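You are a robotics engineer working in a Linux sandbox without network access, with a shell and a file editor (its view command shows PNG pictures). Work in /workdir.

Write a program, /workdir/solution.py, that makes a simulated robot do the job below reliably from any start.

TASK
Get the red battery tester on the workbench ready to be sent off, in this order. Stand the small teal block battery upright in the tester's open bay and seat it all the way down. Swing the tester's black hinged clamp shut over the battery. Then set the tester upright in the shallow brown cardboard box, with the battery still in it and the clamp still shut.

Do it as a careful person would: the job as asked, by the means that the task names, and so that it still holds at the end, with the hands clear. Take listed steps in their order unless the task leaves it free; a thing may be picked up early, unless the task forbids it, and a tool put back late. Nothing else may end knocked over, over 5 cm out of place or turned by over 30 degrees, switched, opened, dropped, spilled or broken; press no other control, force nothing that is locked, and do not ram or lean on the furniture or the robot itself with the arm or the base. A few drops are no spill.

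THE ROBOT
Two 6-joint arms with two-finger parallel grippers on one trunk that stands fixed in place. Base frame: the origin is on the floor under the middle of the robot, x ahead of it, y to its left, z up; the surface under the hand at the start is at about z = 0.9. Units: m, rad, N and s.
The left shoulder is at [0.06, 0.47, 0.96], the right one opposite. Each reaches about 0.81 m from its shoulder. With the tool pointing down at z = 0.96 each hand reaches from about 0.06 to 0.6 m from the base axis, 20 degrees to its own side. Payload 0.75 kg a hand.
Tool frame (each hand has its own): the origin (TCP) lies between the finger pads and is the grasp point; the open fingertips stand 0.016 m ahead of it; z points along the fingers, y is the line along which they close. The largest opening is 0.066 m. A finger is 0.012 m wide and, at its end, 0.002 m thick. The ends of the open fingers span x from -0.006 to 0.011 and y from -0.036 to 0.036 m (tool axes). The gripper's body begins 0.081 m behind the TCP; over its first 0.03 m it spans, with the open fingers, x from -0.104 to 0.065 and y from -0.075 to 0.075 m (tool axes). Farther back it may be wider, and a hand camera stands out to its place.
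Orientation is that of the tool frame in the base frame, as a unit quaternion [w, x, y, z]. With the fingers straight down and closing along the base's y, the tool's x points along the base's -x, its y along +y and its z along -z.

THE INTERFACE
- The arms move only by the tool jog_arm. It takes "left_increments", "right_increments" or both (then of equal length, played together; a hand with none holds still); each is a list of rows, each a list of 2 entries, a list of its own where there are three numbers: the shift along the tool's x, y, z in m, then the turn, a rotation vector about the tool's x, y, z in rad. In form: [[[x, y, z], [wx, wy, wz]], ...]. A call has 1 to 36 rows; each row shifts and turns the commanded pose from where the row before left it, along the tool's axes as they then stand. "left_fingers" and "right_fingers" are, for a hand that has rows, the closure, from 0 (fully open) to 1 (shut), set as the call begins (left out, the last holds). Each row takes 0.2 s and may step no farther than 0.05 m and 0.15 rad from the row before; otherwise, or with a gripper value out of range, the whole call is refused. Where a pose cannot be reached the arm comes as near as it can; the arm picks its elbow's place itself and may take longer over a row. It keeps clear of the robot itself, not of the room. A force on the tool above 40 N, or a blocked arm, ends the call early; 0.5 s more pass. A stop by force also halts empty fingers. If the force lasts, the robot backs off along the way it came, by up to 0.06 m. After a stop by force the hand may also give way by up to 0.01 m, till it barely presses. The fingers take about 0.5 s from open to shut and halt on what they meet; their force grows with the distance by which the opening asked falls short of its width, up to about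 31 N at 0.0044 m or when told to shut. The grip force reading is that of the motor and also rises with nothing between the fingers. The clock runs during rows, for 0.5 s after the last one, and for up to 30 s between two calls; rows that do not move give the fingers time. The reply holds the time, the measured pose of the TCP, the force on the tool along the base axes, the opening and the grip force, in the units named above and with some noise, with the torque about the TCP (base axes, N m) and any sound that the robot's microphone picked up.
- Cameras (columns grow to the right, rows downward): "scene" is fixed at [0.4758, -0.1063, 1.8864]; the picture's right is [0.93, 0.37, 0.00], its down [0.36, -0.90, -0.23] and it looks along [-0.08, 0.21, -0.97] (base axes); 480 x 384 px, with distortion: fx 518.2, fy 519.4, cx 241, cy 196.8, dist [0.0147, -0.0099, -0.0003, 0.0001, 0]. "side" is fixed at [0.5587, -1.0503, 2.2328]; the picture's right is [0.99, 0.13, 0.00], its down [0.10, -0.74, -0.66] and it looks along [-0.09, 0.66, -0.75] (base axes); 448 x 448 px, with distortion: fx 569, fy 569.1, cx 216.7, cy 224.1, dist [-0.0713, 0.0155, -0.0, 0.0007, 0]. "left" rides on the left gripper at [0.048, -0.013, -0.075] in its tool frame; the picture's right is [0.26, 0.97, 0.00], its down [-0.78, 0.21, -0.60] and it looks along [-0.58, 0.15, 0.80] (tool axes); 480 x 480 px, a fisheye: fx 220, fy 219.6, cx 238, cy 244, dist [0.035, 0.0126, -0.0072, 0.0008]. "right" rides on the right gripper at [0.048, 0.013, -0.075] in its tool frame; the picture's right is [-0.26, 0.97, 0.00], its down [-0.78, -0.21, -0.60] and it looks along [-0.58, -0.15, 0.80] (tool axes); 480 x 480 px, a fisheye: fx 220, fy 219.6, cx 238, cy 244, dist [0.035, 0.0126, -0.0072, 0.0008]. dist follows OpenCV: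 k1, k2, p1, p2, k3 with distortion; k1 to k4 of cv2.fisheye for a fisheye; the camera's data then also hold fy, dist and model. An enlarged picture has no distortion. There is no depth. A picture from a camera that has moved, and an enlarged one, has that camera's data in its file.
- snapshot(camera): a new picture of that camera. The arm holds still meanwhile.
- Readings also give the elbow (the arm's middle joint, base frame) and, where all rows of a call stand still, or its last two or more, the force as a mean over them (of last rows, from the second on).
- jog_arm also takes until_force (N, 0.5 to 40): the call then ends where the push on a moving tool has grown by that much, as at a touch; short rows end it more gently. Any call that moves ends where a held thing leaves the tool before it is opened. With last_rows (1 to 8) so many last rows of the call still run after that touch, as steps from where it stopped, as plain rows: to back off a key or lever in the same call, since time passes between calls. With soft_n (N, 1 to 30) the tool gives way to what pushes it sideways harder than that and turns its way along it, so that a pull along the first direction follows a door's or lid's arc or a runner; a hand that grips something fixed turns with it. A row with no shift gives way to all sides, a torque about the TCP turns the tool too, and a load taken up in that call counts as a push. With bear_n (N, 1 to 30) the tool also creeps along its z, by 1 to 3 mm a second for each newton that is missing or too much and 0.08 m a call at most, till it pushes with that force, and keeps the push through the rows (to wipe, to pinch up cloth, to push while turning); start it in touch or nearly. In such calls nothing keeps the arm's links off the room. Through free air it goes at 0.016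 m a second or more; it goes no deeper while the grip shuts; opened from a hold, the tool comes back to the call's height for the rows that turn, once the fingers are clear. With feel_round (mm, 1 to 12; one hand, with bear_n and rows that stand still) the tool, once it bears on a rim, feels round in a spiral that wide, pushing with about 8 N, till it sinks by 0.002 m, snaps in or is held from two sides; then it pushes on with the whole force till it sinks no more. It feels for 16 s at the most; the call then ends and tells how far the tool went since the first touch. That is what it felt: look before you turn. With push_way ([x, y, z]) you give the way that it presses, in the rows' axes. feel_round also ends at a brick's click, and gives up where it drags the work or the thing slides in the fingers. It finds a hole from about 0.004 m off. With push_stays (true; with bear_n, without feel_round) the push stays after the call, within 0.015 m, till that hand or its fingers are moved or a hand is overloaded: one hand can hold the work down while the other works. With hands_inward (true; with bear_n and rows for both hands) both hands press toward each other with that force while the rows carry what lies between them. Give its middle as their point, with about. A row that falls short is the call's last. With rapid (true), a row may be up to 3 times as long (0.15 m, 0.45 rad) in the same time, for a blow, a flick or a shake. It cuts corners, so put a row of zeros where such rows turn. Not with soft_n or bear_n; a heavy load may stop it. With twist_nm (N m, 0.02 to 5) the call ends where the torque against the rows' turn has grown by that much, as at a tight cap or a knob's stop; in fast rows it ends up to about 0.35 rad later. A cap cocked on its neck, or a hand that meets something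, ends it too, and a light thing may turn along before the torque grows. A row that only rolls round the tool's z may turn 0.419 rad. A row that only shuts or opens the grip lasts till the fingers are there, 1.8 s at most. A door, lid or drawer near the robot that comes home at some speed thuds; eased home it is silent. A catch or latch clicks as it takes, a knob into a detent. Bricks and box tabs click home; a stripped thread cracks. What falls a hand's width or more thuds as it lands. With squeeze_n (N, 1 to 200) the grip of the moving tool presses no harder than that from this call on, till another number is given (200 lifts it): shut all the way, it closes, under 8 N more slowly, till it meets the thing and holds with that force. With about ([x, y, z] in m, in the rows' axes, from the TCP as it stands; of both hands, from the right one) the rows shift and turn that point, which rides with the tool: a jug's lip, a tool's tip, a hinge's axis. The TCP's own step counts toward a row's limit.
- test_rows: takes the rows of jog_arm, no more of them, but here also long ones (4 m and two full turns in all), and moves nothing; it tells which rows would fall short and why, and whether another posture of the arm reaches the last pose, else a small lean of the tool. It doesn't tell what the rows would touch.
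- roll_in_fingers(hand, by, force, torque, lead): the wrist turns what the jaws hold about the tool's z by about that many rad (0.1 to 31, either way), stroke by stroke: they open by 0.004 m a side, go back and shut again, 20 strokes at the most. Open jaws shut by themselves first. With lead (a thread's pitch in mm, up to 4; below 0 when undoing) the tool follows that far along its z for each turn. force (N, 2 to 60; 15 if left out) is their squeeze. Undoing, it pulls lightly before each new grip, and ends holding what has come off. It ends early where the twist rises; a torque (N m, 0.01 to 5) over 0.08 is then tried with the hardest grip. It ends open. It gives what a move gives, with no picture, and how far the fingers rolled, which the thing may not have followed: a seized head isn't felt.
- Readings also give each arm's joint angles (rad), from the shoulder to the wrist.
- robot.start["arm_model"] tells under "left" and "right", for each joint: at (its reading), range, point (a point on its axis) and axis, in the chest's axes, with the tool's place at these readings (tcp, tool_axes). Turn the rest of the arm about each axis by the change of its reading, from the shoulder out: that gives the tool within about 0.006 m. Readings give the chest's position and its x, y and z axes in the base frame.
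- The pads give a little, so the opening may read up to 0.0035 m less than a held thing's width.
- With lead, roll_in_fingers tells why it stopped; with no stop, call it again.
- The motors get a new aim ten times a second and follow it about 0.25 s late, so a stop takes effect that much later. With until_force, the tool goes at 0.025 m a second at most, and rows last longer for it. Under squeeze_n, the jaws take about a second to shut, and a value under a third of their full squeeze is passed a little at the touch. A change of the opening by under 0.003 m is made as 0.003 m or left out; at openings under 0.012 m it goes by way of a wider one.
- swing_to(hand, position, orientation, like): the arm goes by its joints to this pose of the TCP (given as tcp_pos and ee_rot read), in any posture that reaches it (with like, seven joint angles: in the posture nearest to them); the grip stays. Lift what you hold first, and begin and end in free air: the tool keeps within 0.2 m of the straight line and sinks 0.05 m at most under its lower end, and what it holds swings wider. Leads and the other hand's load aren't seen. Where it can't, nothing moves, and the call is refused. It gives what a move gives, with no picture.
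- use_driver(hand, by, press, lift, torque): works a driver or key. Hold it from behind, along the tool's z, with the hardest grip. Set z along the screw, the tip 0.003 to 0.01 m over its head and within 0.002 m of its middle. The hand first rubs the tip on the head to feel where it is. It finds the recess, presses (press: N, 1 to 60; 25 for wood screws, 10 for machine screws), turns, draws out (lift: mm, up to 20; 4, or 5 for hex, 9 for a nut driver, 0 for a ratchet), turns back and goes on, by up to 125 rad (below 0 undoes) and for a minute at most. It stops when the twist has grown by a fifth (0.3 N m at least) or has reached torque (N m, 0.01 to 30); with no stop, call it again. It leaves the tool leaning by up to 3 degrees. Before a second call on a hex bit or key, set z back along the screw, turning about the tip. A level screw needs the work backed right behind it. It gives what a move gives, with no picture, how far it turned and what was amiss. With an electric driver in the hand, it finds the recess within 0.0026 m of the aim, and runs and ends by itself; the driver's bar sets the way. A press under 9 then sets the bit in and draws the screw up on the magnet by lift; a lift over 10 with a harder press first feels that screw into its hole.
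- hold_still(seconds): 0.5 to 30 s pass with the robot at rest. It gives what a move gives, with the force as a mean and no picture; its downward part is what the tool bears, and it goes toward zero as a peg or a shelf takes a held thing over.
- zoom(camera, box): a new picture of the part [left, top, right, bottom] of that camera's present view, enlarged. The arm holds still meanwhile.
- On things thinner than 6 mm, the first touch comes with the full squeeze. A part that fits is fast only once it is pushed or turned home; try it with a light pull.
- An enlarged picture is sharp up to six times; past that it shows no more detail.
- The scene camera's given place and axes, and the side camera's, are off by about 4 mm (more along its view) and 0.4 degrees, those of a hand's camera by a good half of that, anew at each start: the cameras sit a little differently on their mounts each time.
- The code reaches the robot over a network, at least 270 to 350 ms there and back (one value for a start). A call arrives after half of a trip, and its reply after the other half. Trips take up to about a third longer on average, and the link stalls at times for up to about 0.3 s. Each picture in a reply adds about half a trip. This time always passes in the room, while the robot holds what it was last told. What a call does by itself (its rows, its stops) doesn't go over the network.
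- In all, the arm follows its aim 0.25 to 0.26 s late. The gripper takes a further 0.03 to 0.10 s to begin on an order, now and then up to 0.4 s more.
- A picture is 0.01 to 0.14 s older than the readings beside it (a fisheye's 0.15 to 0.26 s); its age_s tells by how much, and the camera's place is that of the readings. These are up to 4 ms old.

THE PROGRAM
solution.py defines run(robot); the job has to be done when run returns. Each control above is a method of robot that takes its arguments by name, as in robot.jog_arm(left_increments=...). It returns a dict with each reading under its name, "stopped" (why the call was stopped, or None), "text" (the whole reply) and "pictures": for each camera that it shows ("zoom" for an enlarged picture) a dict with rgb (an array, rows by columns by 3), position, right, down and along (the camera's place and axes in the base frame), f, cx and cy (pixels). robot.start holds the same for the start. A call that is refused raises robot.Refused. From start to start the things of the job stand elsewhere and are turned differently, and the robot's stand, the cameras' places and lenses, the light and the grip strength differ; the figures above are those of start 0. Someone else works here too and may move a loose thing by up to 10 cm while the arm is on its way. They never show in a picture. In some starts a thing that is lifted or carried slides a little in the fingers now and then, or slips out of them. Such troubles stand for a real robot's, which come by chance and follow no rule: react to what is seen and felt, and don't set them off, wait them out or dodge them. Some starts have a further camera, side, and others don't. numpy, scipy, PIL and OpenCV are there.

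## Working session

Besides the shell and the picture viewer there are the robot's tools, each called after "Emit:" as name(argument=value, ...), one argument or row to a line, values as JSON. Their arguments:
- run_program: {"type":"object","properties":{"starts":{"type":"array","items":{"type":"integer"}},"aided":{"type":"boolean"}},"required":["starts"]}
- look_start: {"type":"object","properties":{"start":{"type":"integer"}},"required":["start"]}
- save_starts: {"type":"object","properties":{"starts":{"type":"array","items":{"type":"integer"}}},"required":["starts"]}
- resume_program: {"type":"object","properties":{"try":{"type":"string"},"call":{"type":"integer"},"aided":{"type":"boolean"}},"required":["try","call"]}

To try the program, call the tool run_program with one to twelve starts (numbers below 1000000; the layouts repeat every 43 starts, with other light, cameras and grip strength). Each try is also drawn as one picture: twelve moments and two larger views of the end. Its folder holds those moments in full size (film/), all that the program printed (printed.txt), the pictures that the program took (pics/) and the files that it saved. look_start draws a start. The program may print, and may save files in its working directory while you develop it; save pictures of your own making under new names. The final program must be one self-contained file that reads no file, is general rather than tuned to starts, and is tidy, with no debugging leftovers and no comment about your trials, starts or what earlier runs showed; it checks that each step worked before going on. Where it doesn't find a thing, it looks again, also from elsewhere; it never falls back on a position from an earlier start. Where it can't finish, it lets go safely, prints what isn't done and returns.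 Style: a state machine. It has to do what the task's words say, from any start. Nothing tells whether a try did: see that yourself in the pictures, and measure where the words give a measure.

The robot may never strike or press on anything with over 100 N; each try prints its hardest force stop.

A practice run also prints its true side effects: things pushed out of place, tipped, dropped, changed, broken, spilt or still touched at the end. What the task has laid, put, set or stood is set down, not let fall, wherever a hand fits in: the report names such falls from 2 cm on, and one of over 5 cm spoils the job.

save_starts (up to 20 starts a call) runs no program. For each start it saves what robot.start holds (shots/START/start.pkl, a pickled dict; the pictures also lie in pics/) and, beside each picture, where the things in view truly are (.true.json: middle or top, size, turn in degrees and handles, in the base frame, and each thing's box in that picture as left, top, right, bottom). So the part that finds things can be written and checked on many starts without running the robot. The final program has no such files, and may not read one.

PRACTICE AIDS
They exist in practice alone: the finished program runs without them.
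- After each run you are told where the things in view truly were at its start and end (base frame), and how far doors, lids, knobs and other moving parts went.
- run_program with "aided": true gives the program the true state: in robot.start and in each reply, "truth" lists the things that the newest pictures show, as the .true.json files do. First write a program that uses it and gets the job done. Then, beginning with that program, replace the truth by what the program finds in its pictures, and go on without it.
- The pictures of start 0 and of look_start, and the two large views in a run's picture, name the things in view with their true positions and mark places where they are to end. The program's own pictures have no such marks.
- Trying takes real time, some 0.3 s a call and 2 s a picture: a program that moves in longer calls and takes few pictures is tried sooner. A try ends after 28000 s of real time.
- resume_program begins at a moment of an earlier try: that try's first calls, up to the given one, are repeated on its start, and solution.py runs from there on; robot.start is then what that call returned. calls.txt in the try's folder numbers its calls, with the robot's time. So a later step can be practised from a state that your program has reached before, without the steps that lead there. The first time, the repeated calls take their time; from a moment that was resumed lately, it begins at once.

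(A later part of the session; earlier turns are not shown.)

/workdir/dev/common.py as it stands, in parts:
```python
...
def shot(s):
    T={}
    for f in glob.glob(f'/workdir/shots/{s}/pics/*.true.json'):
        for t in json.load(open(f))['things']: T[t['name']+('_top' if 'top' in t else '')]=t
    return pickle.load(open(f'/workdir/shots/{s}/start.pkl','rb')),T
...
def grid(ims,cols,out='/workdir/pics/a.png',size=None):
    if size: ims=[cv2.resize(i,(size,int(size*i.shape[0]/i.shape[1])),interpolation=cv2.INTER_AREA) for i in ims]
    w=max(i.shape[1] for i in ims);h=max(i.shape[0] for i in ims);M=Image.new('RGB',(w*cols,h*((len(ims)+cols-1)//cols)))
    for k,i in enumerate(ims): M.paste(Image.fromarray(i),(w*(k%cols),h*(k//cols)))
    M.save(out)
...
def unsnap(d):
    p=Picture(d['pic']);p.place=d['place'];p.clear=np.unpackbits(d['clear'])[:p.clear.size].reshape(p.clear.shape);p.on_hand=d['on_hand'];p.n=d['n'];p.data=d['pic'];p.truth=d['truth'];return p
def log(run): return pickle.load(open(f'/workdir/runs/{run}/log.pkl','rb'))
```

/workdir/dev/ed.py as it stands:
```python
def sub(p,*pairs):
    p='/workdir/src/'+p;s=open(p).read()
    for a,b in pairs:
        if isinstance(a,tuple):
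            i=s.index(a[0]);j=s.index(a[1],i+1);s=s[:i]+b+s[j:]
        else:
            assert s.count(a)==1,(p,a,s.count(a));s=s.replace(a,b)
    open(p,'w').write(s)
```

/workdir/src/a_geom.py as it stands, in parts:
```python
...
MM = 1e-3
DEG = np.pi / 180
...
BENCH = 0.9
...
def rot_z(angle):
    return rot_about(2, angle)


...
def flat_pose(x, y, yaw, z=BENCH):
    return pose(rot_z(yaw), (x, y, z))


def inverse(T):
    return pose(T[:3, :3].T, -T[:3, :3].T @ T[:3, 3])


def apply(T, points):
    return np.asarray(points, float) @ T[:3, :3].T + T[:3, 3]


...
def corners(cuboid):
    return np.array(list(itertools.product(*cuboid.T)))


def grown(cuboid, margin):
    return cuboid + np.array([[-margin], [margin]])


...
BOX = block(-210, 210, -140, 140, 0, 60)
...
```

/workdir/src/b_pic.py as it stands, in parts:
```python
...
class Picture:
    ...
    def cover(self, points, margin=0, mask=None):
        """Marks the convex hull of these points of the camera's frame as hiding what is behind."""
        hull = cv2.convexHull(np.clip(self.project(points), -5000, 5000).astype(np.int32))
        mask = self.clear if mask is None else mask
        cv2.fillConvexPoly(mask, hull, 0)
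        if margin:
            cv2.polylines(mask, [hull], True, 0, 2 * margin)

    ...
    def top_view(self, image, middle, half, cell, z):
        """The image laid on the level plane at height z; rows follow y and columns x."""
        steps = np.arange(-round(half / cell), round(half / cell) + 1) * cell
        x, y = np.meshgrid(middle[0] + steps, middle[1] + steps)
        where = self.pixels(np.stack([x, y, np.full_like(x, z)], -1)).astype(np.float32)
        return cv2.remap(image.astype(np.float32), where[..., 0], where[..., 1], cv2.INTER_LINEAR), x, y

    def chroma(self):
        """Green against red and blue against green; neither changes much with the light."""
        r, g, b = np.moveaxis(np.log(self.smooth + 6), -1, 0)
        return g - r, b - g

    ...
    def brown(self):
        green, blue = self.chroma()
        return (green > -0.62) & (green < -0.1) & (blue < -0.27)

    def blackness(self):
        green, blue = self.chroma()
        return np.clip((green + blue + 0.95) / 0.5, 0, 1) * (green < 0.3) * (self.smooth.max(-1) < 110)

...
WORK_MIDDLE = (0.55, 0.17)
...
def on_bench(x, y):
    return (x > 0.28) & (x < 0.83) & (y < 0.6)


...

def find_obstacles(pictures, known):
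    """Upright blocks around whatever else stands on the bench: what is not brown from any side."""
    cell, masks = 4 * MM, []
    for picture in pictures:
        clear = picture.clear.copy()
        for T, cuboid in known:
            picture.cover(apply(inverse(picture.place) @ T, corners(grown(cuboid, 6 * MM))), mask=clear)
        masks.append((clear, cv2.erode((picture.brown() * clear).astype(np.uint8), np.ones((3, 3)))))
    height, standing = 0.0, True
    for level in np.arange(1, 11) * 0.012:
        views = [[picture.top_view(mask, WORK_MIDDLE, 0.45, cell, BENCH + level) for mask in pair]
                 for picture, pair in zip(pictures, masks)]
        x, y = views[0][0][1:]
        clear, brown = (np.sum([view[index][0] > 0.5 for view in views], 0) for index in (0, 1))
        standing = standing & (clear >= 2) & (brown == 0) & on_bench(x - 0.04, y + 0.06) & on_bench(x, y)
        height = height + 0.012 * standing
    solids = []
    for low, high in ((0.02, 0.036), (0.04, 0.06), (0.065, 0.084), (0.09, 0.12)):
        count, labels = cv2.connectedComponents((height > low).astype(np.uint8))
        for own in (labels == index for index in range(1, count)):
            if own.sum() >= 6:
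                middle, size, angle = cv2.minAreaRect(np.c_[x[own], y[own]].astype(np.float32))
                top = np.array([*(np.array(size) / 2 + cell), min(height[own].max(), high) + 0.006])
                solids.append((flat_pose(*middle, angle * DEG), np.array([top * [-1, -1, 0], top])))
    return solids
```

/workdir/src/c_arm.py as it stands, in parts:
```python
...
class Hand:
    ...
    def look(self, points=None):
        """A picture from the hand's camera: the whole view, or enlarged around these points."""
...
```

```bash
cd /workdir; sed -n 290,540p src/e_job.py; cat dev/dbg.py dev/force_*.py dev/v21.py dev/common.py
```

```text
        return flat_pose(*T[:2, 3], yaw_of(T), self.scene.floor_under(T))

    def face(self, ways, frame):
        way = self.planner.best(ways, frame, self.scene.solids(), self.whim(ways))[0]
        self.travel(frame @ way.poses[0], WIDEST)

    def see_tester(self, may_move, picture=None, clamp_known=True):
        """Measures the standing tester with the hand's camera, and the hand's lean by it."""
        scene = self.scene
        picture = picture or self.hand.look(skin_of(scene.shape("tester", scene.tester)))
        state = (scene.clamp if clamp_known else None, scene.loaded)
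        fit = refit_tester(picture, scene.tester, *state)
        if fit.share < 0.6:
            fit = max(filter(None, (fit, search_tester(picture, *state))), key=lambda found: found.share)
        if not clamp_known and fit.count:
            fit = self.see_clamp(fit)
        if fit.share < 0.5 or fit.count < 50 or lean_of(fit.pose) > 10 * DEG:
            raise Trouble("the tester is not seen standing where it was")
        distance, angle = gap_between(self.upright(fit.pose), scene.tester)
        if distance > 0.022 or angle > 6 * DEG:
            self.hand.calibration.begin_stay()
        self.note_tester(fit)
        if distance > may_move or angle > may_move / 0.1:
            raise Trouble("the tester has moved")
        return fit

    def note_tester(self, fit, anchor=None):
        hand = self.hand
        hand.calibration.note(hand.reading, hand.mount @ fit.seen, self.scene.floor_under(fit.pose), anchor)
        hand.update_place(fit.picture)
        self.scene.tester = self.upright(fit.pose)

    def see_clamp(self, fit):
        """Measures the clamp's angle, and the tester better with the clamp's help."""
        scene = self.scene
        for _ in range(2):
            angle, black = clamp_angle(fit.picture, fit.seen)
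            rest = 0.0 if angle < 15 * DEG else CLAMP_OPEN if angle > 108 * DEG else angle
            fit = fit_tester(fit.picture, fit.pose, rest, scene.loaded)
        if black < 0.45:
            raise Trouble("the clamp is not seen well")
        scene.clamp = rest if abs(angle - rest) < 10 * DEG else angle
        return fit

    def face_tester(self):
        self.face(self.planner.shut_views if self.scene.shut else self.planner.open_views, self.scene.tester)

    def inspect_here(self):
        """Measures the clamp's angle and whether the battery stands on the floor of the bay."""
        scene = self.scene
        sweep = [apply(clamp_frame(angle), corners(CLAMP_TAB)) for angle in (0, 1, CLAMP_OPEN)]
        picture = self.hand.look(apply(scene.tester, np.vstack([corners(CASE)] + sweep)))
        fit = self.see_tester(0.06, picture, clamp_known=False)
        points = battery_showing(inverse(fit.seen)[:3, 3], scene.clamp)
        if len(points) > 15:
            teal = picture.sample(picture.teal.astype(float), picture.project(apply(fit.seen, points)))
            scene.loaded = bool(teal.mean() > 0.15)
        if scene.loaded and not scene.shut:
            close = self.hand.look(apply(scene.tester, corners(grown(BATTERY, 12 * MM) + SEAT)))
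            scene.loaded = battery_is_seated(close, inverse(close.place) @ scene.tester, scene.clamp)
        return fit

    def find_others(self, pictures):
        """Finds what else stands about; what crowds the work is also looked at from above."""
        scene = self.scene
        scene.others = []
        known = scene.solids()
        scene.others = find_obstacles(pictures, known)
        work = [T for T in (scene.tester, scene.battery) if T is not None]
        near = [solid for solid in scene.others if clearance(work, np.zeros((1, 3)), [solid], 0.2).min() < 0.13]
        if near:
            T, cuboid = max(near, key=lambda solid: np.prod(solid[1][1]))
            self.face(self.planner.top_views, self.planner.facing(T[:3, 3] + cuboid[1] * UP))
            scene.others = find_obstacles(pictures + [self.hand.look()], known)

    def box_has_moved(self):
        """Looks at the box again, and notes where it is if that is elsewhere."""
        box, score = search_box([self.snapshot("scene")], self.scene.box)
        distance, angle = gap_between(box, self.scene.box)
        moved = score > 0.15 and (distance > 0.03 or angle > 6 * DEG)
        if moved:
            self.scene.box = box
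        return moved

    def note_boxed(self):
        self.boxed = self.scene.in_box(apply(self.scene.tester, corners(CASE)), -3 * MM)

    def find_battery(self, spots):
        """Looks closely at these places until the battery is found and its plus side told."""
        scene = self.scene
        for spot in list(spots)[:3]:
            scene.battery = flat_pose(*spot, 0)
            frame = self.planner.facing(np.array([*spot, BENCH + 0.02]))
            for turn in (0, 1, -1):
                self.face(self.planner.battery_views, frame @ pose(rot_z(turn)))
                picture = self.hand.look(apply(frame, corners(block(-40, 40, -40, 40, -20, 30))))
                fit = search_battery(picture, spot, scene.floors_near(frame))
                if fit.worth < 0.75:
                    break
                found, lead = marked_way_round(fit)
                scene.battery = self.at_rest(found)
                if lead > 0.4 or turn < 0:
                    return
        scene.battery = None
        raise Trouble("the battery was not found")

    def at_rest(self, T):
        """The pose in which the battery rests flat on what is under it, unless it plainly doesn't."""
        flat = min((levelled(T, BENCH + floor) for floor in self.scene.floors_near(T)),
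                   key=lambda rest: gap_between(rest, T)[0])
        distance, angle = gap_between(flat, T)
        return flat if distance < 0.018 and angle < 16 * DEG else T

    def see_battery(self, may_move):
        """Measures the resting battery with the hand's camera, and the hand's height by it."""
        hand, scene = self.hand, self.scene
        picture = hand.look(apply(scene.battery, corners(grown(BATTERY, 10 * MM))))
        nudges = sorted(itertools.product((0, -12, 12), (0, -12, 12), [0]), key=np.linalg.norm)
        fit = best_fit((fit_battery(picture, shifted(scene.battery, np.array(nudge) * MM)) for nudge in nudges), 0.9)
        if fit.worth < 0.75 or gap_between(fit.pose, scene.battery)[0] > may_move:
            raise Trouble("the battery is not seen where it was")
        scene.battery = self.at_rest(fit.pose)
        hand.calibration.rise += (apply(scene.battery, BATTERY.mean(0)) - apply(fit.pose, BATTERY.mean(0)))[2]

    def see_load(self):
        """Measures how the thing sits in the fingers."""
        hand, scene, load = self.hand, self.scene, self.load
        if not self.holding() or abs(hand.opening - load.way.width) > 5 * MM:
            raise Trouble(f"the {load.name} has slipped out of the fingers")
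        guess = hand.pose @ load.held
        if load.name == "tester":
            picture = hand.look(apply(guess, corners(CASE)))
            fit = best_fit((fit_tester(picture, T, scene.clamp, scene.loaded) for T in slides(guess, hand.pose)), 0.72)
        else:
            picture = hand.look(apply(guess, corners(grown(BATTERY, 5 * MM))))
            fit = fit_held_battery(picture, guess, hand.pose)
        if fit.worth < (0.3 if load.name == "tester" else 0.7):
            raise Trouble(f"the {load.name} does not sit right in the fingers")
        load.held = inverse(hand.pose) @ fit.pose

    def see_both(self, may_move):
        """Measures the held battery and the tester from the same place."""
        self.see_load()
        picture = self.hand.look(apply(self.scene.tester, corners(CASE)))
        picture.cover(apply(inverse(self.hand.mount) @ self.load.held, corners(grown(BATTERY, 2 * MM))))
        self.see_tester(may_move, picture)

    # ------------------------------------------------------------ moving

    def holding(self):
        return self.hand.opening > 2 * MM and self.hand.reply["left_finger_force"] > 8

    def travel(self, goal, opening):
        """Takes the empty hand to the goal."""
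        points = gripper_points(round(max(self.hand.opening, opening), 3))
        self.hand.move(*self.planner.route(goal, points, self.scene.solids() + [BENCH_TOP]), opening=opening)

    def carry(self, place, looks=2):
        """Takes the load to the place; once raised it is looked at, and the way chosen anew if it has slid."""
        hand, load = self.hand, self.load
        goal = place @ inverse(load.stance)
        skin = skin_of(self.scene.shape(load.name, load.held))
        points = np.vstack([gripper_points(round(hand.opening, 3)), skin])
        bench = shifted(BENCH_TOP[0], -12 * MM * UP), BENCH_TOP[1]
        for T in self.planner.route(goal, points, self.scene.solids(load.name) + [bench], True):
            rise = T[2, 3] - hand.pose[2, 3]
            if gap_between(hand.pose, T)[0] > 4 * MM:
                hand.move(T, step=0.02)
                hand.settle(shifted(T, max(hand.pose[2, 3] - T[2, 3], 0) * UP), 3 * MM, 2)
            if looks and rise > 0.035:
                held = load.held
                self.see_load()
                if abs(apply(load.held @ inverse(held), skin) - skin).max() > 6 * MM:
                    self.carry(place, looks - 1)
                    return

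    def reach_round(self, name, way):
        """Steers the open fingers by sight through the first three poses of the way."""
        hand, scene = self.hand, self.scene
        see = self.see_tester if name == "tester" else self.see_battery
        self.travel(getattr(scene, name) @ way.poses[0], way.opening)
        for T, may_move in zip(way.poses[1:], (0.03, 0.01)):
            see(may_move)
            arrived = hand.settle(getattr(scene, name) @ T)
        if not arrived:
            raise Trouble(f"the fingers did not get round the {name}")

    def take(self, name, way):
        """Grips the thing and lifts it a little."""
        hand = self.hand
        self.reach_round(name, way)
        if way.on_collar:
            hand.move(shifted(hand.pose, -4 * MM * UP), step=3 * MM)
        hand.squeeze(FULL_GRIP)
        if name == "tester" and hand.opening > way.width + 5 * MM:
            hand.grip(way.opening)
            hand.settle(backed(hand.pose, 3.5 * MM), MM)
            hand.squeeze(FULL_GRIP)
        if name == "tester":
            hand.calibration.begin_stay()
        self.load = Load(name, way, getattr(self.scene, name), hand.pose)
        self.see_load()
        hand.settle(shifted(hand.pose, LIFT * UP), 2 * MM, 3)
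        self.see_load()

    def put(self, place):
        """Carries the load over the place, sets it down and lets go."""
        load = self.load
        self.carry(shifted(place, LIFT * UP))
        with contextlib.suppress(Trouble):
            self.see_load()
        if self.lower(place @ inverse(load.stance)) > 0.025:
            raise Trouble(f"something is under the {load.name}")
        setattr(self.scene, load.name, place)
        self.release(load.way.opening)

    def lower(self, target):
        """Lowers the hand towards the target in steps until the load bears; gives how far above it that was."""
        hand, stalls = self.hand, 0
        while True:
            before = hand.pose
            height = before[2, 3] - target[2, 3]
            if stalls > (height > 2 * MM) or height < -0.025:
                return height
            axes = target if height > 8 * MM and not stalls else before
            hand.move(pose(axes[:3, :3], [*target[:2, 3], before[2, 3] - 4 * MM]), step=3 * MM)
            stalls = stalls + 1 if before[2, 3] - hand.pose[2, 3] < MM else 0

    def release(self, opening):
        self.load = None
        self.hand.grip(opening)
        self.draw_back()

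    def draw_back(self):
        if clearance(self.hand.pose, gripper_points(WIDEST), self.scene.solids() + [BENCH_TOP])[0] < 0.03:
            self.hand.move(self.planner.retreat(), step=0.01)


def run(robot):
    Job(robot).run()


import pickle,builtins,time,traceback
np.set_printoptions(precision=4,suppress=True,linewidth=200)
_F=open('dbg.txt','w')
def dprint(*a): builtins.print(*a,file=_F,flush=True)
GOAL=[HERE];LOG=[];J=[None];TR={}
def truth(r): return {t['name']+('_top' if 'top' in t else ''):t for t in r.get('truth',[])}
def nm(w):
    if w is None:return '--'
    T=w.poses[-1];return f"h{np.arctan2(-T[0,1],T[1,1])/DEG:.0f}t{np.arctan2(-T[2,0],-T[2,2])/DEG:.0f}"+'P'*int(w.width==24*MM)+'W'*int(0<w.width<5*MM)
def pl(T):return 'None' if T is None else f"({T[0,3]*1e3:.0f},{T[1,3]*1e3:.0f},{T[2,3]*1e3-900:.1f} y{yaw_of(T)/DEG:.0f} l{lean_of(T)/DEG:.1f})"
def v(a,k=1,n=0):return '['+' '.join(f"{x*k:.{n}f}" for x in a)+']'
class Proxy:
    def __init__(s,r): s.r=r;s.start=r.start;s.Refused=r.Refused;s.n=0
    def __getattr__(s,k):
        def f(**kw):
            r=getattr(s.r,k)(**kw);s.n+=1;TR.update(truth(r))
            if k in('jog_arm','swing_to'):
                H=J[0].hand;old=H.reply;H.reply=r;M=H.reading;P=H.pose;H.reply=old
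                extra=[l for l in r['text'].split('\n') if not l.startswith(('left_','right_','chest','clock','stops so far','head pan')) and 'joints allow' not in l];o=''
                tr=truth(r)
                for q in('battery tester','block battery'):
                    if q in tr:o+=f" {q[-6]}{v(np.array(tr[q]['centre'])-[0,0,.9],1e3)}{tr[q]['yaw']:.0f}/{tr[q]['tilt']}"
                if 'battery tester contact clamp' in tr:o+=f" cl{tr['battery tester contact clamp']['now']:.0f}"
                dprint(f"   .{s.n} t{r['clock']:.0f} n{len(kw.get('left_increments',[]))} p{v(P[:3,3]-[0,0,.9],1e3)} e{v(P[:3,3]-GOAL[0][:3,3],1e3)} q{v((H.reach.joints(M)[0]-H.reach.joints(H.aim)[0])[1:3],1e3)}{abs(H.reach.joints(M)[0]-H.reach.joints(H.aim)[0])[3:].max()*1e3:.0f} s{H.reach.joints(M)[1]*1e3:.0f} F{np.linalg.norm(r['left_contact_force']):.0f} op{r['left_opening']*1e3:.0f}/{r['left_finger_force']:.0f}{o}",r['stopped'] or '',extra or '')
            else: s.last=(s.n,list(r['pictures'].values())[0])
            return r
        return f
_pi=Picture.__init__
def _pinit(s,d):
    _pi(s,d);s.data=d;s.n=J[0].robot.n if J[0] else 0
Picture.__init__=_pinit
def snap(p):return dict(n=p.n,pic={k:x for k,x in p.data.items()},place=p.place.copy(),clear=np.packbits(p.clear),on_hand=p.on_hand,truth=dict(TR))
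def wrapf(name,show,keep=None):
    f=globals()[name]
    def g(*a,**k):
        r=f(*a,**k)
        if sys._getframe(1).f_code.co_name not in('fits','refit_tester','<genexpr>','<listcomp>','search_tester','search_battery') or name.startswith('search'):
            dprint('  ',name,show(r,*a));LOG.append((name,keep(r,*a) if keep else None))
        return r
    globals()[name]=g
import sys
print=lambda *a:(builtins.print(*a) if a[0].startswith(("Done","Not done")) else None)
_sf=lambda r,p,*a:'None' if r is None else f"#{r.picture.n} {r.worth:.2f} {r.share:.2f} {r.count} {pl(r.pose)}"
_kf=lambda r,p,*a:dict(p=snap(r.picture if r else p),seen=r and r.seen,share=r and r.share,args=a,mount=J[0].hand.mount,opening=J[0].hand.opening)
for _n in('fit_held_battery','best_fit','refit_tester','fit_tester','fit_battery','search_tester','search_battery'):wrapf(_n,_sf,_kf)
wrapf('clamp_angle',lambda r,*a:f"{r[0]/DEG:.0f} {r[1]:.2f}",lambda r,p,seen:dict(p=snap(p),seen=seen,r=r))
wrapf('marked_way_round',lambda r,*a:f"{pl(r[0])} {r[1]:.2f}")
wrapf('search_box',lambda r,*a:f"{pl(r[0])} {r[1]:.2f}",lambda r,ps,*a:dict(ps=[snap(p) for p in ps],r=r))
wrapf('find_obstacles',lambda r,*a:' '.join(v([*T[:2,3],*c[1]],1e3) for T,c in r if T[1,3]>-.1),lambda r,ps,known:dict(ps=[snap(p) for p in ps],r=r,known=known))
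def wrapm(cls,name,before=None,after=None):
    f=getattr(cls,name)
    def g(s,*a,**k):
        if before:dprint(before(s,*a))
        try:r=f(s,*a,**k)
        except Exception as t:
            if before and name.upper() in State.__members__:dprint('!!!',t if isinstance(t,Trouble) else 'CRASH '+repr(t)+' '+traceback.format_exc()[-600:].replace('\n','|'))
            raise
        if after:dprint(after(s,r,*a))
        return r
    setattr(cls,name,g)
for _s in State:
    if _s.name!='END':wrapm(Job,_s.name.lower(),lambda s,n=_s.name:f"== {n} T{pl(s.scene.tester)} B{pl(s.scene.battery)} cl{s.scene.clamp/DEG:.0f} loaded{s.scene.loaded} dq{v(s.hand.calibration.errors[:6],1/DEG)} off{v([*s.hand.calibration.errors[6:],s.hand.calibration.rise],1e3)}")
wrapm(Job,'take',lambda s,n,w:f" take {n} {nm(w)}")
wrapm(Job,'put',lambda s,p:f" put {pl(p)}")
wrapm(Job,'lower',lambda s,p,*a:f" lower {pl(p)}")
wrapm(Job,'choose',None,lambda s,r,*a:f" choose {nm(r)}")
wrapm(Job,'see_load',None,lambda s,r,*a:f"   tip in load {v(apply(inverse(s.load.held),TIP),1e3,1)} turn {v(rot_vector((s.load.way.poses[-1]@s.load.held)[:3,:3]),1/DEG)}")
wrapm(Job,'see_both',None,lambda s,r,*a:f"   foot in bay {pl(shifted(inverse(s.scene.tester)@s.hand.pose@s.load.held,-SEAT+[0,0,.9]))}")
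_mv=Hand.move
def _move(s,*t,**k):
    GOAL[0]=t[-1];return _mv(s,*t,**k)
Hand.move=_move
def run(robot):
    J[0]=Job(Proxy(robot))
    try:J[0].run()
    except Exception:
        dprint(traceback.format_exc());raise
    finally:pickle.dump(LOG,open('log.pkl','wb'))

_tb=Job.take_battery
def _tb2(s):
    if not hasattr(s,'forced'):
        s.forced=1;dprint('!!! FORCED shut');return s.shut_clamp()
    return _tb(s)
Job.take_battery=_tb2

_sb=Job.seat_battery
def _sb2(s):
    if not hasattr(s,'forced'):
        s.forced=1;dprint('!!! FORCED drop');h=s.hand
        goal=s.scene.tester@insertion_way(inverse(s.load.held),s.load.way.width).poses[0]
        rng=np.random.default_rng(int(s.scene.tester[0,3]*1e6));f=rng.choice([0,.4,1.])
        P=h.pose;P[2,3]=goal[2,3];h.move(P,step=.02)
        if f:
            path=h.reach.path(P,goal,.01,.05);h.move(path[int(f*(len(path)-1))],step=.02)
        h.move(h.pose@pose(rot([0,rng.uniform(-.15,.15),0])));h.grip(.036);h.squeeze(FULL_GRIP)
    return _sb(s)
Job.seat_battery=_sb2

_sg=Planner.shifting_grips
def _sg2(s):
    if s.scene.loaded or s.scene.shut or J[0].shifts:return _sg(s)
    W=wall_grips()
    for w in W:w.cost=0
    return W
Planner.shifting_grips=_sg2
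from common import *
ims=[]
for a in sys.argv[1:]:
    run,ns=a.split(':');L=[d for k,d in log(run) if k=='find_obstacles']
    for n in map(int,ns.split(',')):
        d=L[n];ps=[unsnap(q) for q in d['ps']];p=ps[0]
        im=np.ascontiguousarray(np.clip(p.top_view(p.rgb,WORK_MIDDLE,.45,2*MM,BENCH)[0],0,255).astype(np.uint8))
        for T,c in find_obstacles(ps,d['known']):
            q=((apply(T,corners(c)[[0,2,6,4]])[:,:2]-WORK_MIDDLE)/(2*MM)+225).astype(np.int32);cv2.polylines(im,[q],True,(0,255,255) if c[1,2]<.05 else (255,255,0) if c[1,2]<.07 else (255,0,255),1)
        for x in(.25,.3,.35):cv2.line(im,(int((x-.55)*500+225),0),(int((x-.55)*500+225),12),(255,255,255),1)
        im=np.ascontiguousarray(im[::-1]);cv2.putText(im,f"{run} {n}",(3,14),0,.5,(255,255,255));ims.append(im)
grid(ims,4,size=400)
import sys,pickle,glob,json,time,os
for _f in sorted(glob.glob('/workdir/src/[a-e]_*.py')): exec(compile(open(_f).read(),_f,'exec'))
from PIL import Image
np.set_printoptions(precision=4,suppress=True,linewidth=170)
def meas(r,side='left'):
    q=r[side+'_ee_rot'];return pose(Rotation.from_quat([*q[1:],q[0]]).as_matrix(),r[side+'_tcp_pos'])
def truth(r): return {t['name']+('_top' if 'top' in t else ''):t for t in r['truth']}
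def shot(s):
    T={}
    for f in glob.glob(f'/workdir/shots/{s}/pics/*.true.json'):
        for t in json.load(open(f))['things']: T[t['name']+('_top' if 'top' in t else '')]=t
    return pickle.load(open(f'/workdir/shots/{s}/start.pkl','rb')),T
def tpose(t): return flat_pose(*(t.get('centre') or t['top'])[:2],t['yaw']*DEG)
def handpic(data,r,side='left'):
    p=Picture(data);p.cover_fingers(inverse(meas(r,side))@p.place,r[side+'_opening']);return p
def overlay(pic,pts=(),sc=1,mask=True,text=''):
    im=pic.rgb.copy()
    if mask: im[pic.clear==0]=im[pic.clear==0]*.7+[0,0,70]
    im=cv2.resize(np.clip(im,0,255).astype(np.uint8),None,fx=sc,fy=sc,interpolation=cv2.INTER_CUBIC)
    for P in pts:
        for u in pic.project(P):
            if np.all(abs(u)<5000): cv2.circle(im,tuple(np.round((u+.5)*sc-.5).astype(int).tolist()),1,(255,255,0),-1)
    cv2.putText(im,text,(3,14),0,.5,(255,255,255));return im
def grid(ims,cols,out='/workdir/pics/a.png',size=None):
    if size: ims=[cv2.resize(i,(size,int(size*i.shape[0]/i.shape[1])),interpolation=cv2.INTER_AREA) for i in ims]
    w=max(i.shape[1] for i in ims);h=max(i.shape[0] for i in ims);M=Image.new('RGB',(w*cols,h*((len(ims)+cols-1)//cols)))
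    for k,i in enumerate(ims): M.paste(Image.fromarray(i),(w*(k%cols),h*(k//cols)))
    M.save(out)
def loadpic(f):
    d=json.load(open(f.replace('.png','.json')));d=d.get('camera',d) if isinstance(d.get('camera'),dict) else d;d['rgb']=np.array(Image.open(f).convert('RGB'));return Picture(d)
def wire(im,pic,T,cub,sc=1,col=(0,255,255)):
    C=corners(cub);U=(pic.project(apply(T,C))+.5)*sc-.5
    for i in range(8):
        for j in range(i):
            if bin(i^j).count('1')==1:cv2.line(im,tuple(np.round(U[i]*16).astype(int).tolist()),tuple(np.round(U[j]*16).astype(int).tolist()),col,1,cv2.LINE_AA,4)
def logpic(l):
    p=Picture(l['pic']);p.place=l['place'];p.cover_fingers(l['mount'],l['opening']);return p
def unsnap(d):
    p=Picture(d['pic']);p.place=d['place'];p.clear=np.unpackbits(d['clear'])[:p.clear.size].reshape(p.clear.shape);p.on_hand=d['on_hand'];p.n=d['n'];p.data=d['pic'];p.truth=d['truth'];return p
def log(run): return pickle.load(open(f'/workdir/runs/{run}/log.pkl','rb'))
```

```bash
cd /workdir/dev; ls ../runs | tail -30; time python3 v21.py 024_start28:0,2,3 024_start2:0,1 024_start38:0 023_start19:0 023_start17:0 023_start18:0 023_start20:0 023_start22:0 023_start23:0
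```

```text
015_start1
015_start2
015_start4
015_start7
015_start8
016_start1
017_start1
018_start1
019_start1
019_start10
019_start11
019_start9
020_start1
020_start9
021_start12
022_start12
022_start13
022_start15
022_start16
023_start17
023_start18
023_start19
023_start20
023_start22
023_start23
023_start24
023_start25
024_start2
024_start28
024_start38
real	0m8.114s
user	0m7.072s
sys	0m0.414s
```

View /workdir/pics/a.png

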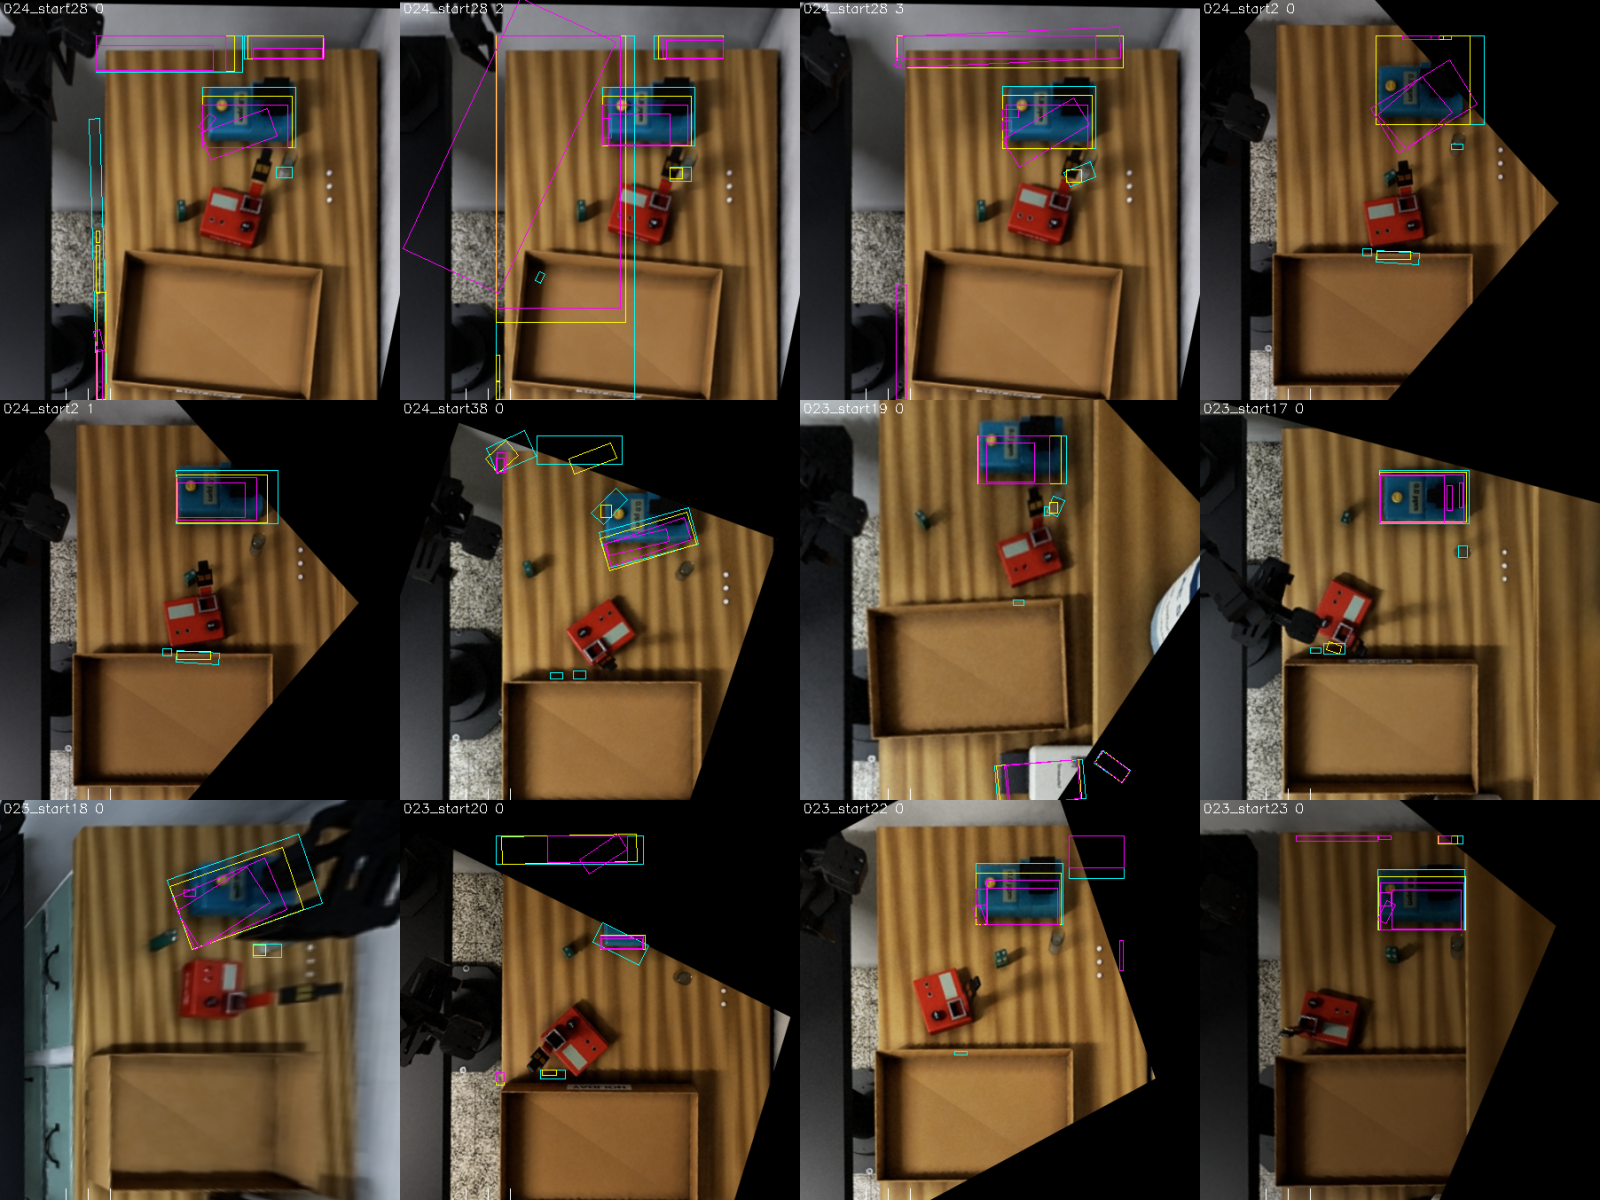

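```bash
cd /workdir/dev; cat > v22.py <<'E'
from common import *
ims=[]
for a in sys.argv[1:]:
    run,n=a.split(':');d=[d for k,d in log(run) if k=='find_obstacles'][int(n)];ps=[unsnap(q) for q in d['ps']]
    s=int(run.split('start')[1]);T=ps[0].truth or shot(s)[1]
    vial=[t for k,t in T.items() if 'vial' in k][0];c=np.array(vial['centre'])
    row=[];row2=[]
    for p in (ps+[None]*6)[:6]:
        if p is None: row.append(np.zeros((121,121,3),np.uint8));row2.append(row[-1]);continue
        row.append(np.clip(p.top_view(p.rgb*1.4,c,.06,MM,BENCH+.03)[0],0,255).astype(np.uint8)[::-1])
        g,b=p.chroma();w,x,y=p.top_view(b,WORK_MIDDLE,.2,4*MM,BENCH);m=p.top_view(p.brown()*p.clear,WORK_MIDDLE,.2,4*MM,BENCH)[0]>.9
        med=np.median(w[m]) if m.any() else -1
        r=p.top_view(b/med,c,.06,MM,BENCH+.03)[0][::-1]
        im=np.zeros((121,121,3),np.uint8);im[r<.85]=(0,0,255);im[r<.75]=(0,255,0);im[r<.65]=(255,255,0);im[r<.5]=(255,0,0);cv2.putText(im,f"{med:.2f}",(2,12),0,.4,(255,255,255));row2.append(im)
    ims+=row+row2
grid(ims,12)
E
python3 v22.py 024_start28:0 024_start2:1 024_start38:0 023_start19:0 023_start17:0 023_start18:0 023_start20:0 023_start22:0 023_start23:0 023_start24:0
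```

```text
(no output)
```

View /workdir/pics/a.png

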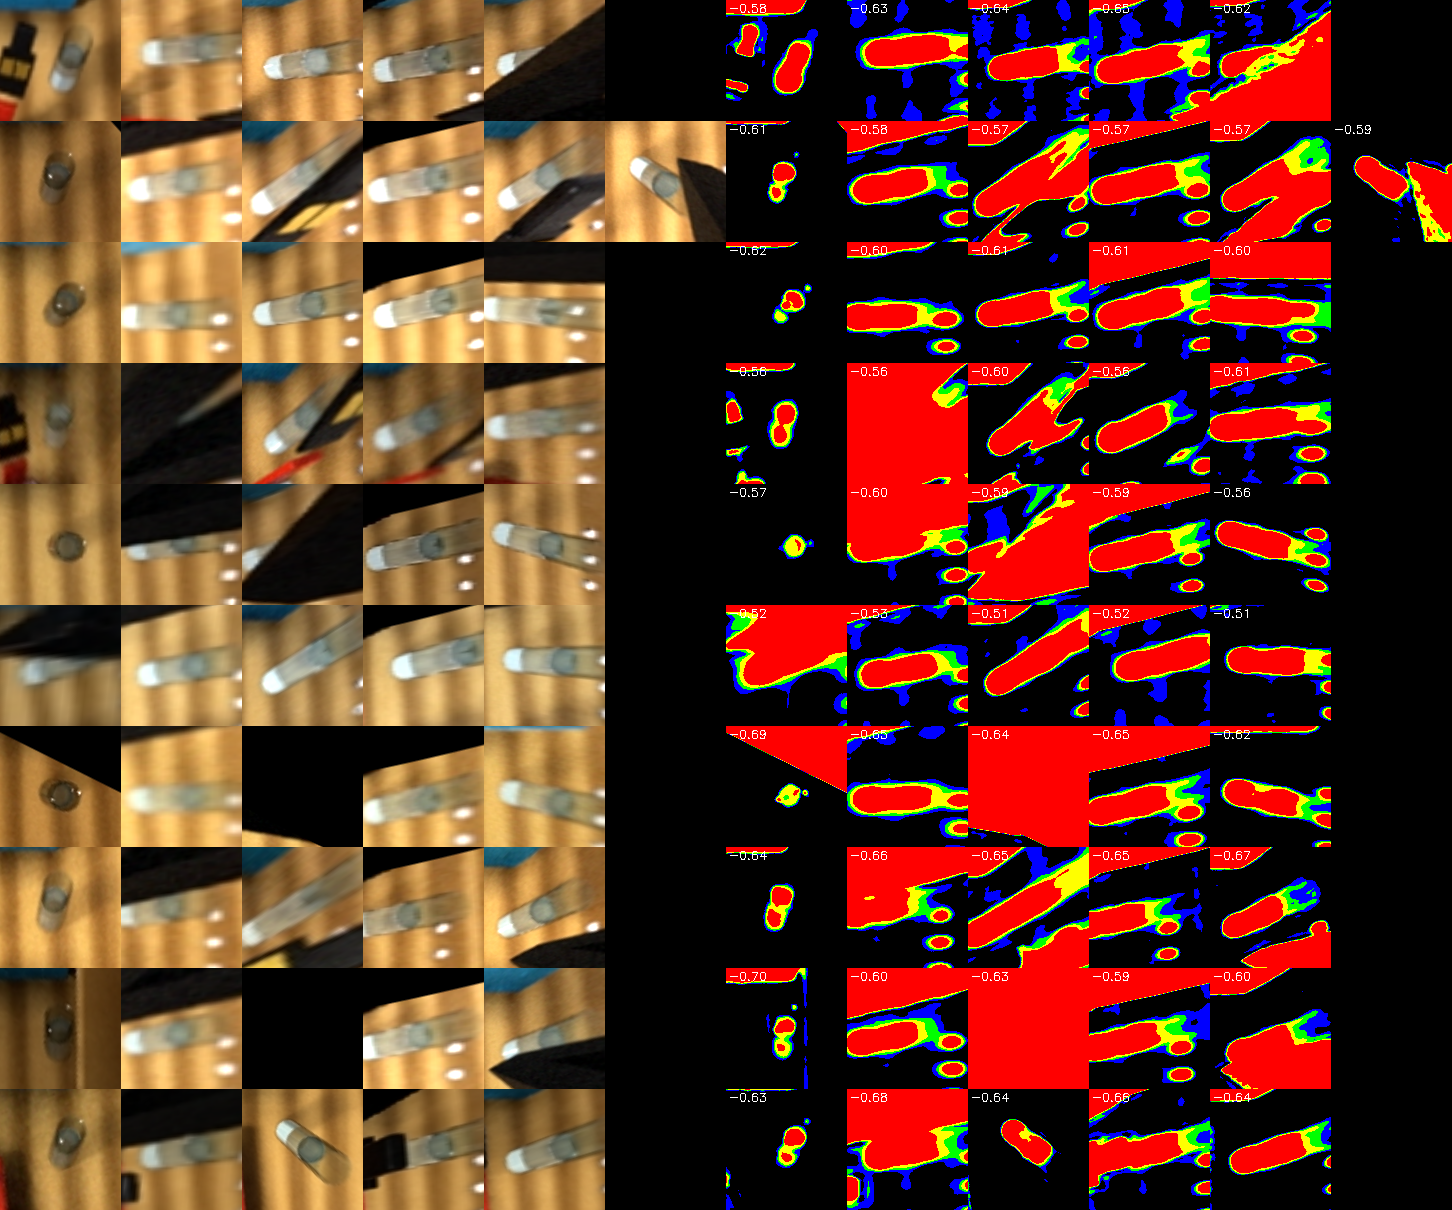

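```bash
cd /workdir/dev; cat > /tmp/e.py <<'E'
from ed import sub
s=open('/workdir/src/b_pic.py').read()
i=s.index('def find_obstacles')
s=s[:i]+'''def rectangles_around(points, cell):
    """Turned rectangles that cover these cells of a top view and little else."""
    middle, size, angle = cv2.minAreaRect(points.astype(np.float32))
    if len(points) * cell ** 2 > 0.55 * np.prod(size):
        return [(flat_pose(*middle, angle * DEG), np.array(size) / 2)]
    first = (points - middle) @ rot_z(angle * DEG)[:2, np.argmax(size)] > 0
    return rectangles_around(points[first], cell) + rectangles_around(points[~first], cell)


def find_obstacles(pictures, known, box):
    """Upright blocks around whatever else stands on the bench: what is not bare wood from any side."""
    cell, masks = 4 * MM, []
    for picture in pictures:
        clear = picture.clear.copy()
        for T, cuboid in known:
            picture.cover(apply(inverse(picture.place) @ T, corners(grown(cuboid, 6 * MM))), mask=clear)
        masks.append((clear, picture.wood()))

    def count_views(level):
        """For each cell at this height, how many pictures show it, and how many of them show wood there."""
        views = np.array([[picture.top_view(mask, WORK_MIDDLE, 0.45, cell, BENCH + level)[0] > 0.5 for mask in pair]
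                          for picture, pair in zip(pictures, masks)], np.uint8)
        wood = [cv2.erode(bare | 1 - shown, np.ones((3, 3))) & shown for shown, bare in views]
        return views[:, 0].sum(0), np.sum(wood, 0)

    shown, wood = count_views(0.0)
    x, y = pictures[0].top_view(masks[0][0], WORK_MIDDLE, 0.45, cell, BENCH)[1:]
    top = cv2.morphologyEx(((wood >= 2) & (wood >= 0.7 * shown)).astype(np.uint8), cv2.MORPH_OPEN, np.ones((3, 3)))
    cv2.fillConvexPoly(top, cv2.convexHull(cv2.findNonZero(top)), 1)
    by_box = (abs(apply(inverse(box), np.dstack([x, y, x]))[..., :2]) < BOX[1, :2] + 0.025).all(-1)
    height, standing = 0.0, (cv2.erode(top, np.ones((9, 9))) > 0) & on_bench(x - 0.04, y + 0.06) & ~by_box
    for level in np.arange(1, 11) * 0.012:
        shown, wood = count_views(level)
        standing = standing & (shown >= 2) & (wood == 0)
        height = height + 0.012 * standing
    solids = []
    for low, high in ((0.02, 0.048), (0.05, 0.084), (0.09, 0.12)):
        count, labels = cv2.connectedComponents((height > low).astype(np.uint8))
        for own in (labels == index for index in range(1, count)):
            for T, half in rectangles_around(np.c_[x[own], y[own]], cell) if own.sum() >= 6 else ():
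                corner = np.array([*(half + cell / 2), min(height[own].max(), high) + 0.012])
                solids.append((T, np.array([corner * [-1, -1, 0], corner])))
    return solids
'''
open('/workdir/src/b_pic.py','w').write(s)
sub('b_pic.py',('''    def blackness(self):''','''    def wood(self):
        """What is as deeply brown as most of the brown in the picture; wood seen through glass is paler."""
        green, blue = np.moveaxis(self.smooth[..., 1:], -1, 0) + 1
        brown = self.brown() & (self.clear > 0)
        return brown & (blue < green * np.median((blue / green)[brown]) ** 0.75)

    def blackness(self):'''))
sub('e_job.py',('find_obstacles(pictures, known)','find_obstacles(pictures, known, scene.box)'),('[self.hand.look()], known)','[self.hand.look()], known, scene.box)'))
E
python3 - < /tmp/e.py
sed -i "s/lambda r,ps,known:dict(ps=\[snap(p) for p in ps\],r=r,known=known)/lambda r,ps,known,box:dict(ps=[snap(p) for p in ps],r=r,known=known,box=box)/" dbg.py
sed -i "s/find_obstacles(ps,d\['known'\])/find_obstacles(ps,d['known'],d['known'][0][0])/; s/c\[1,2\]<.05 /c[1,2]<.061 /; s/c\[1,2\]<.07 /c[1,2]<.097 /" v21.py
time python3 v21.py 024_start28:0,2,3 024_start2:0,1 024_start38:0 023_start19:0 023_start17:0 023_start18:0 023_start20:0 023_start22:0 023_start23:0
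```

```text
real	0m8.558s
user	0m8.007s
sys	0m0.303s
```

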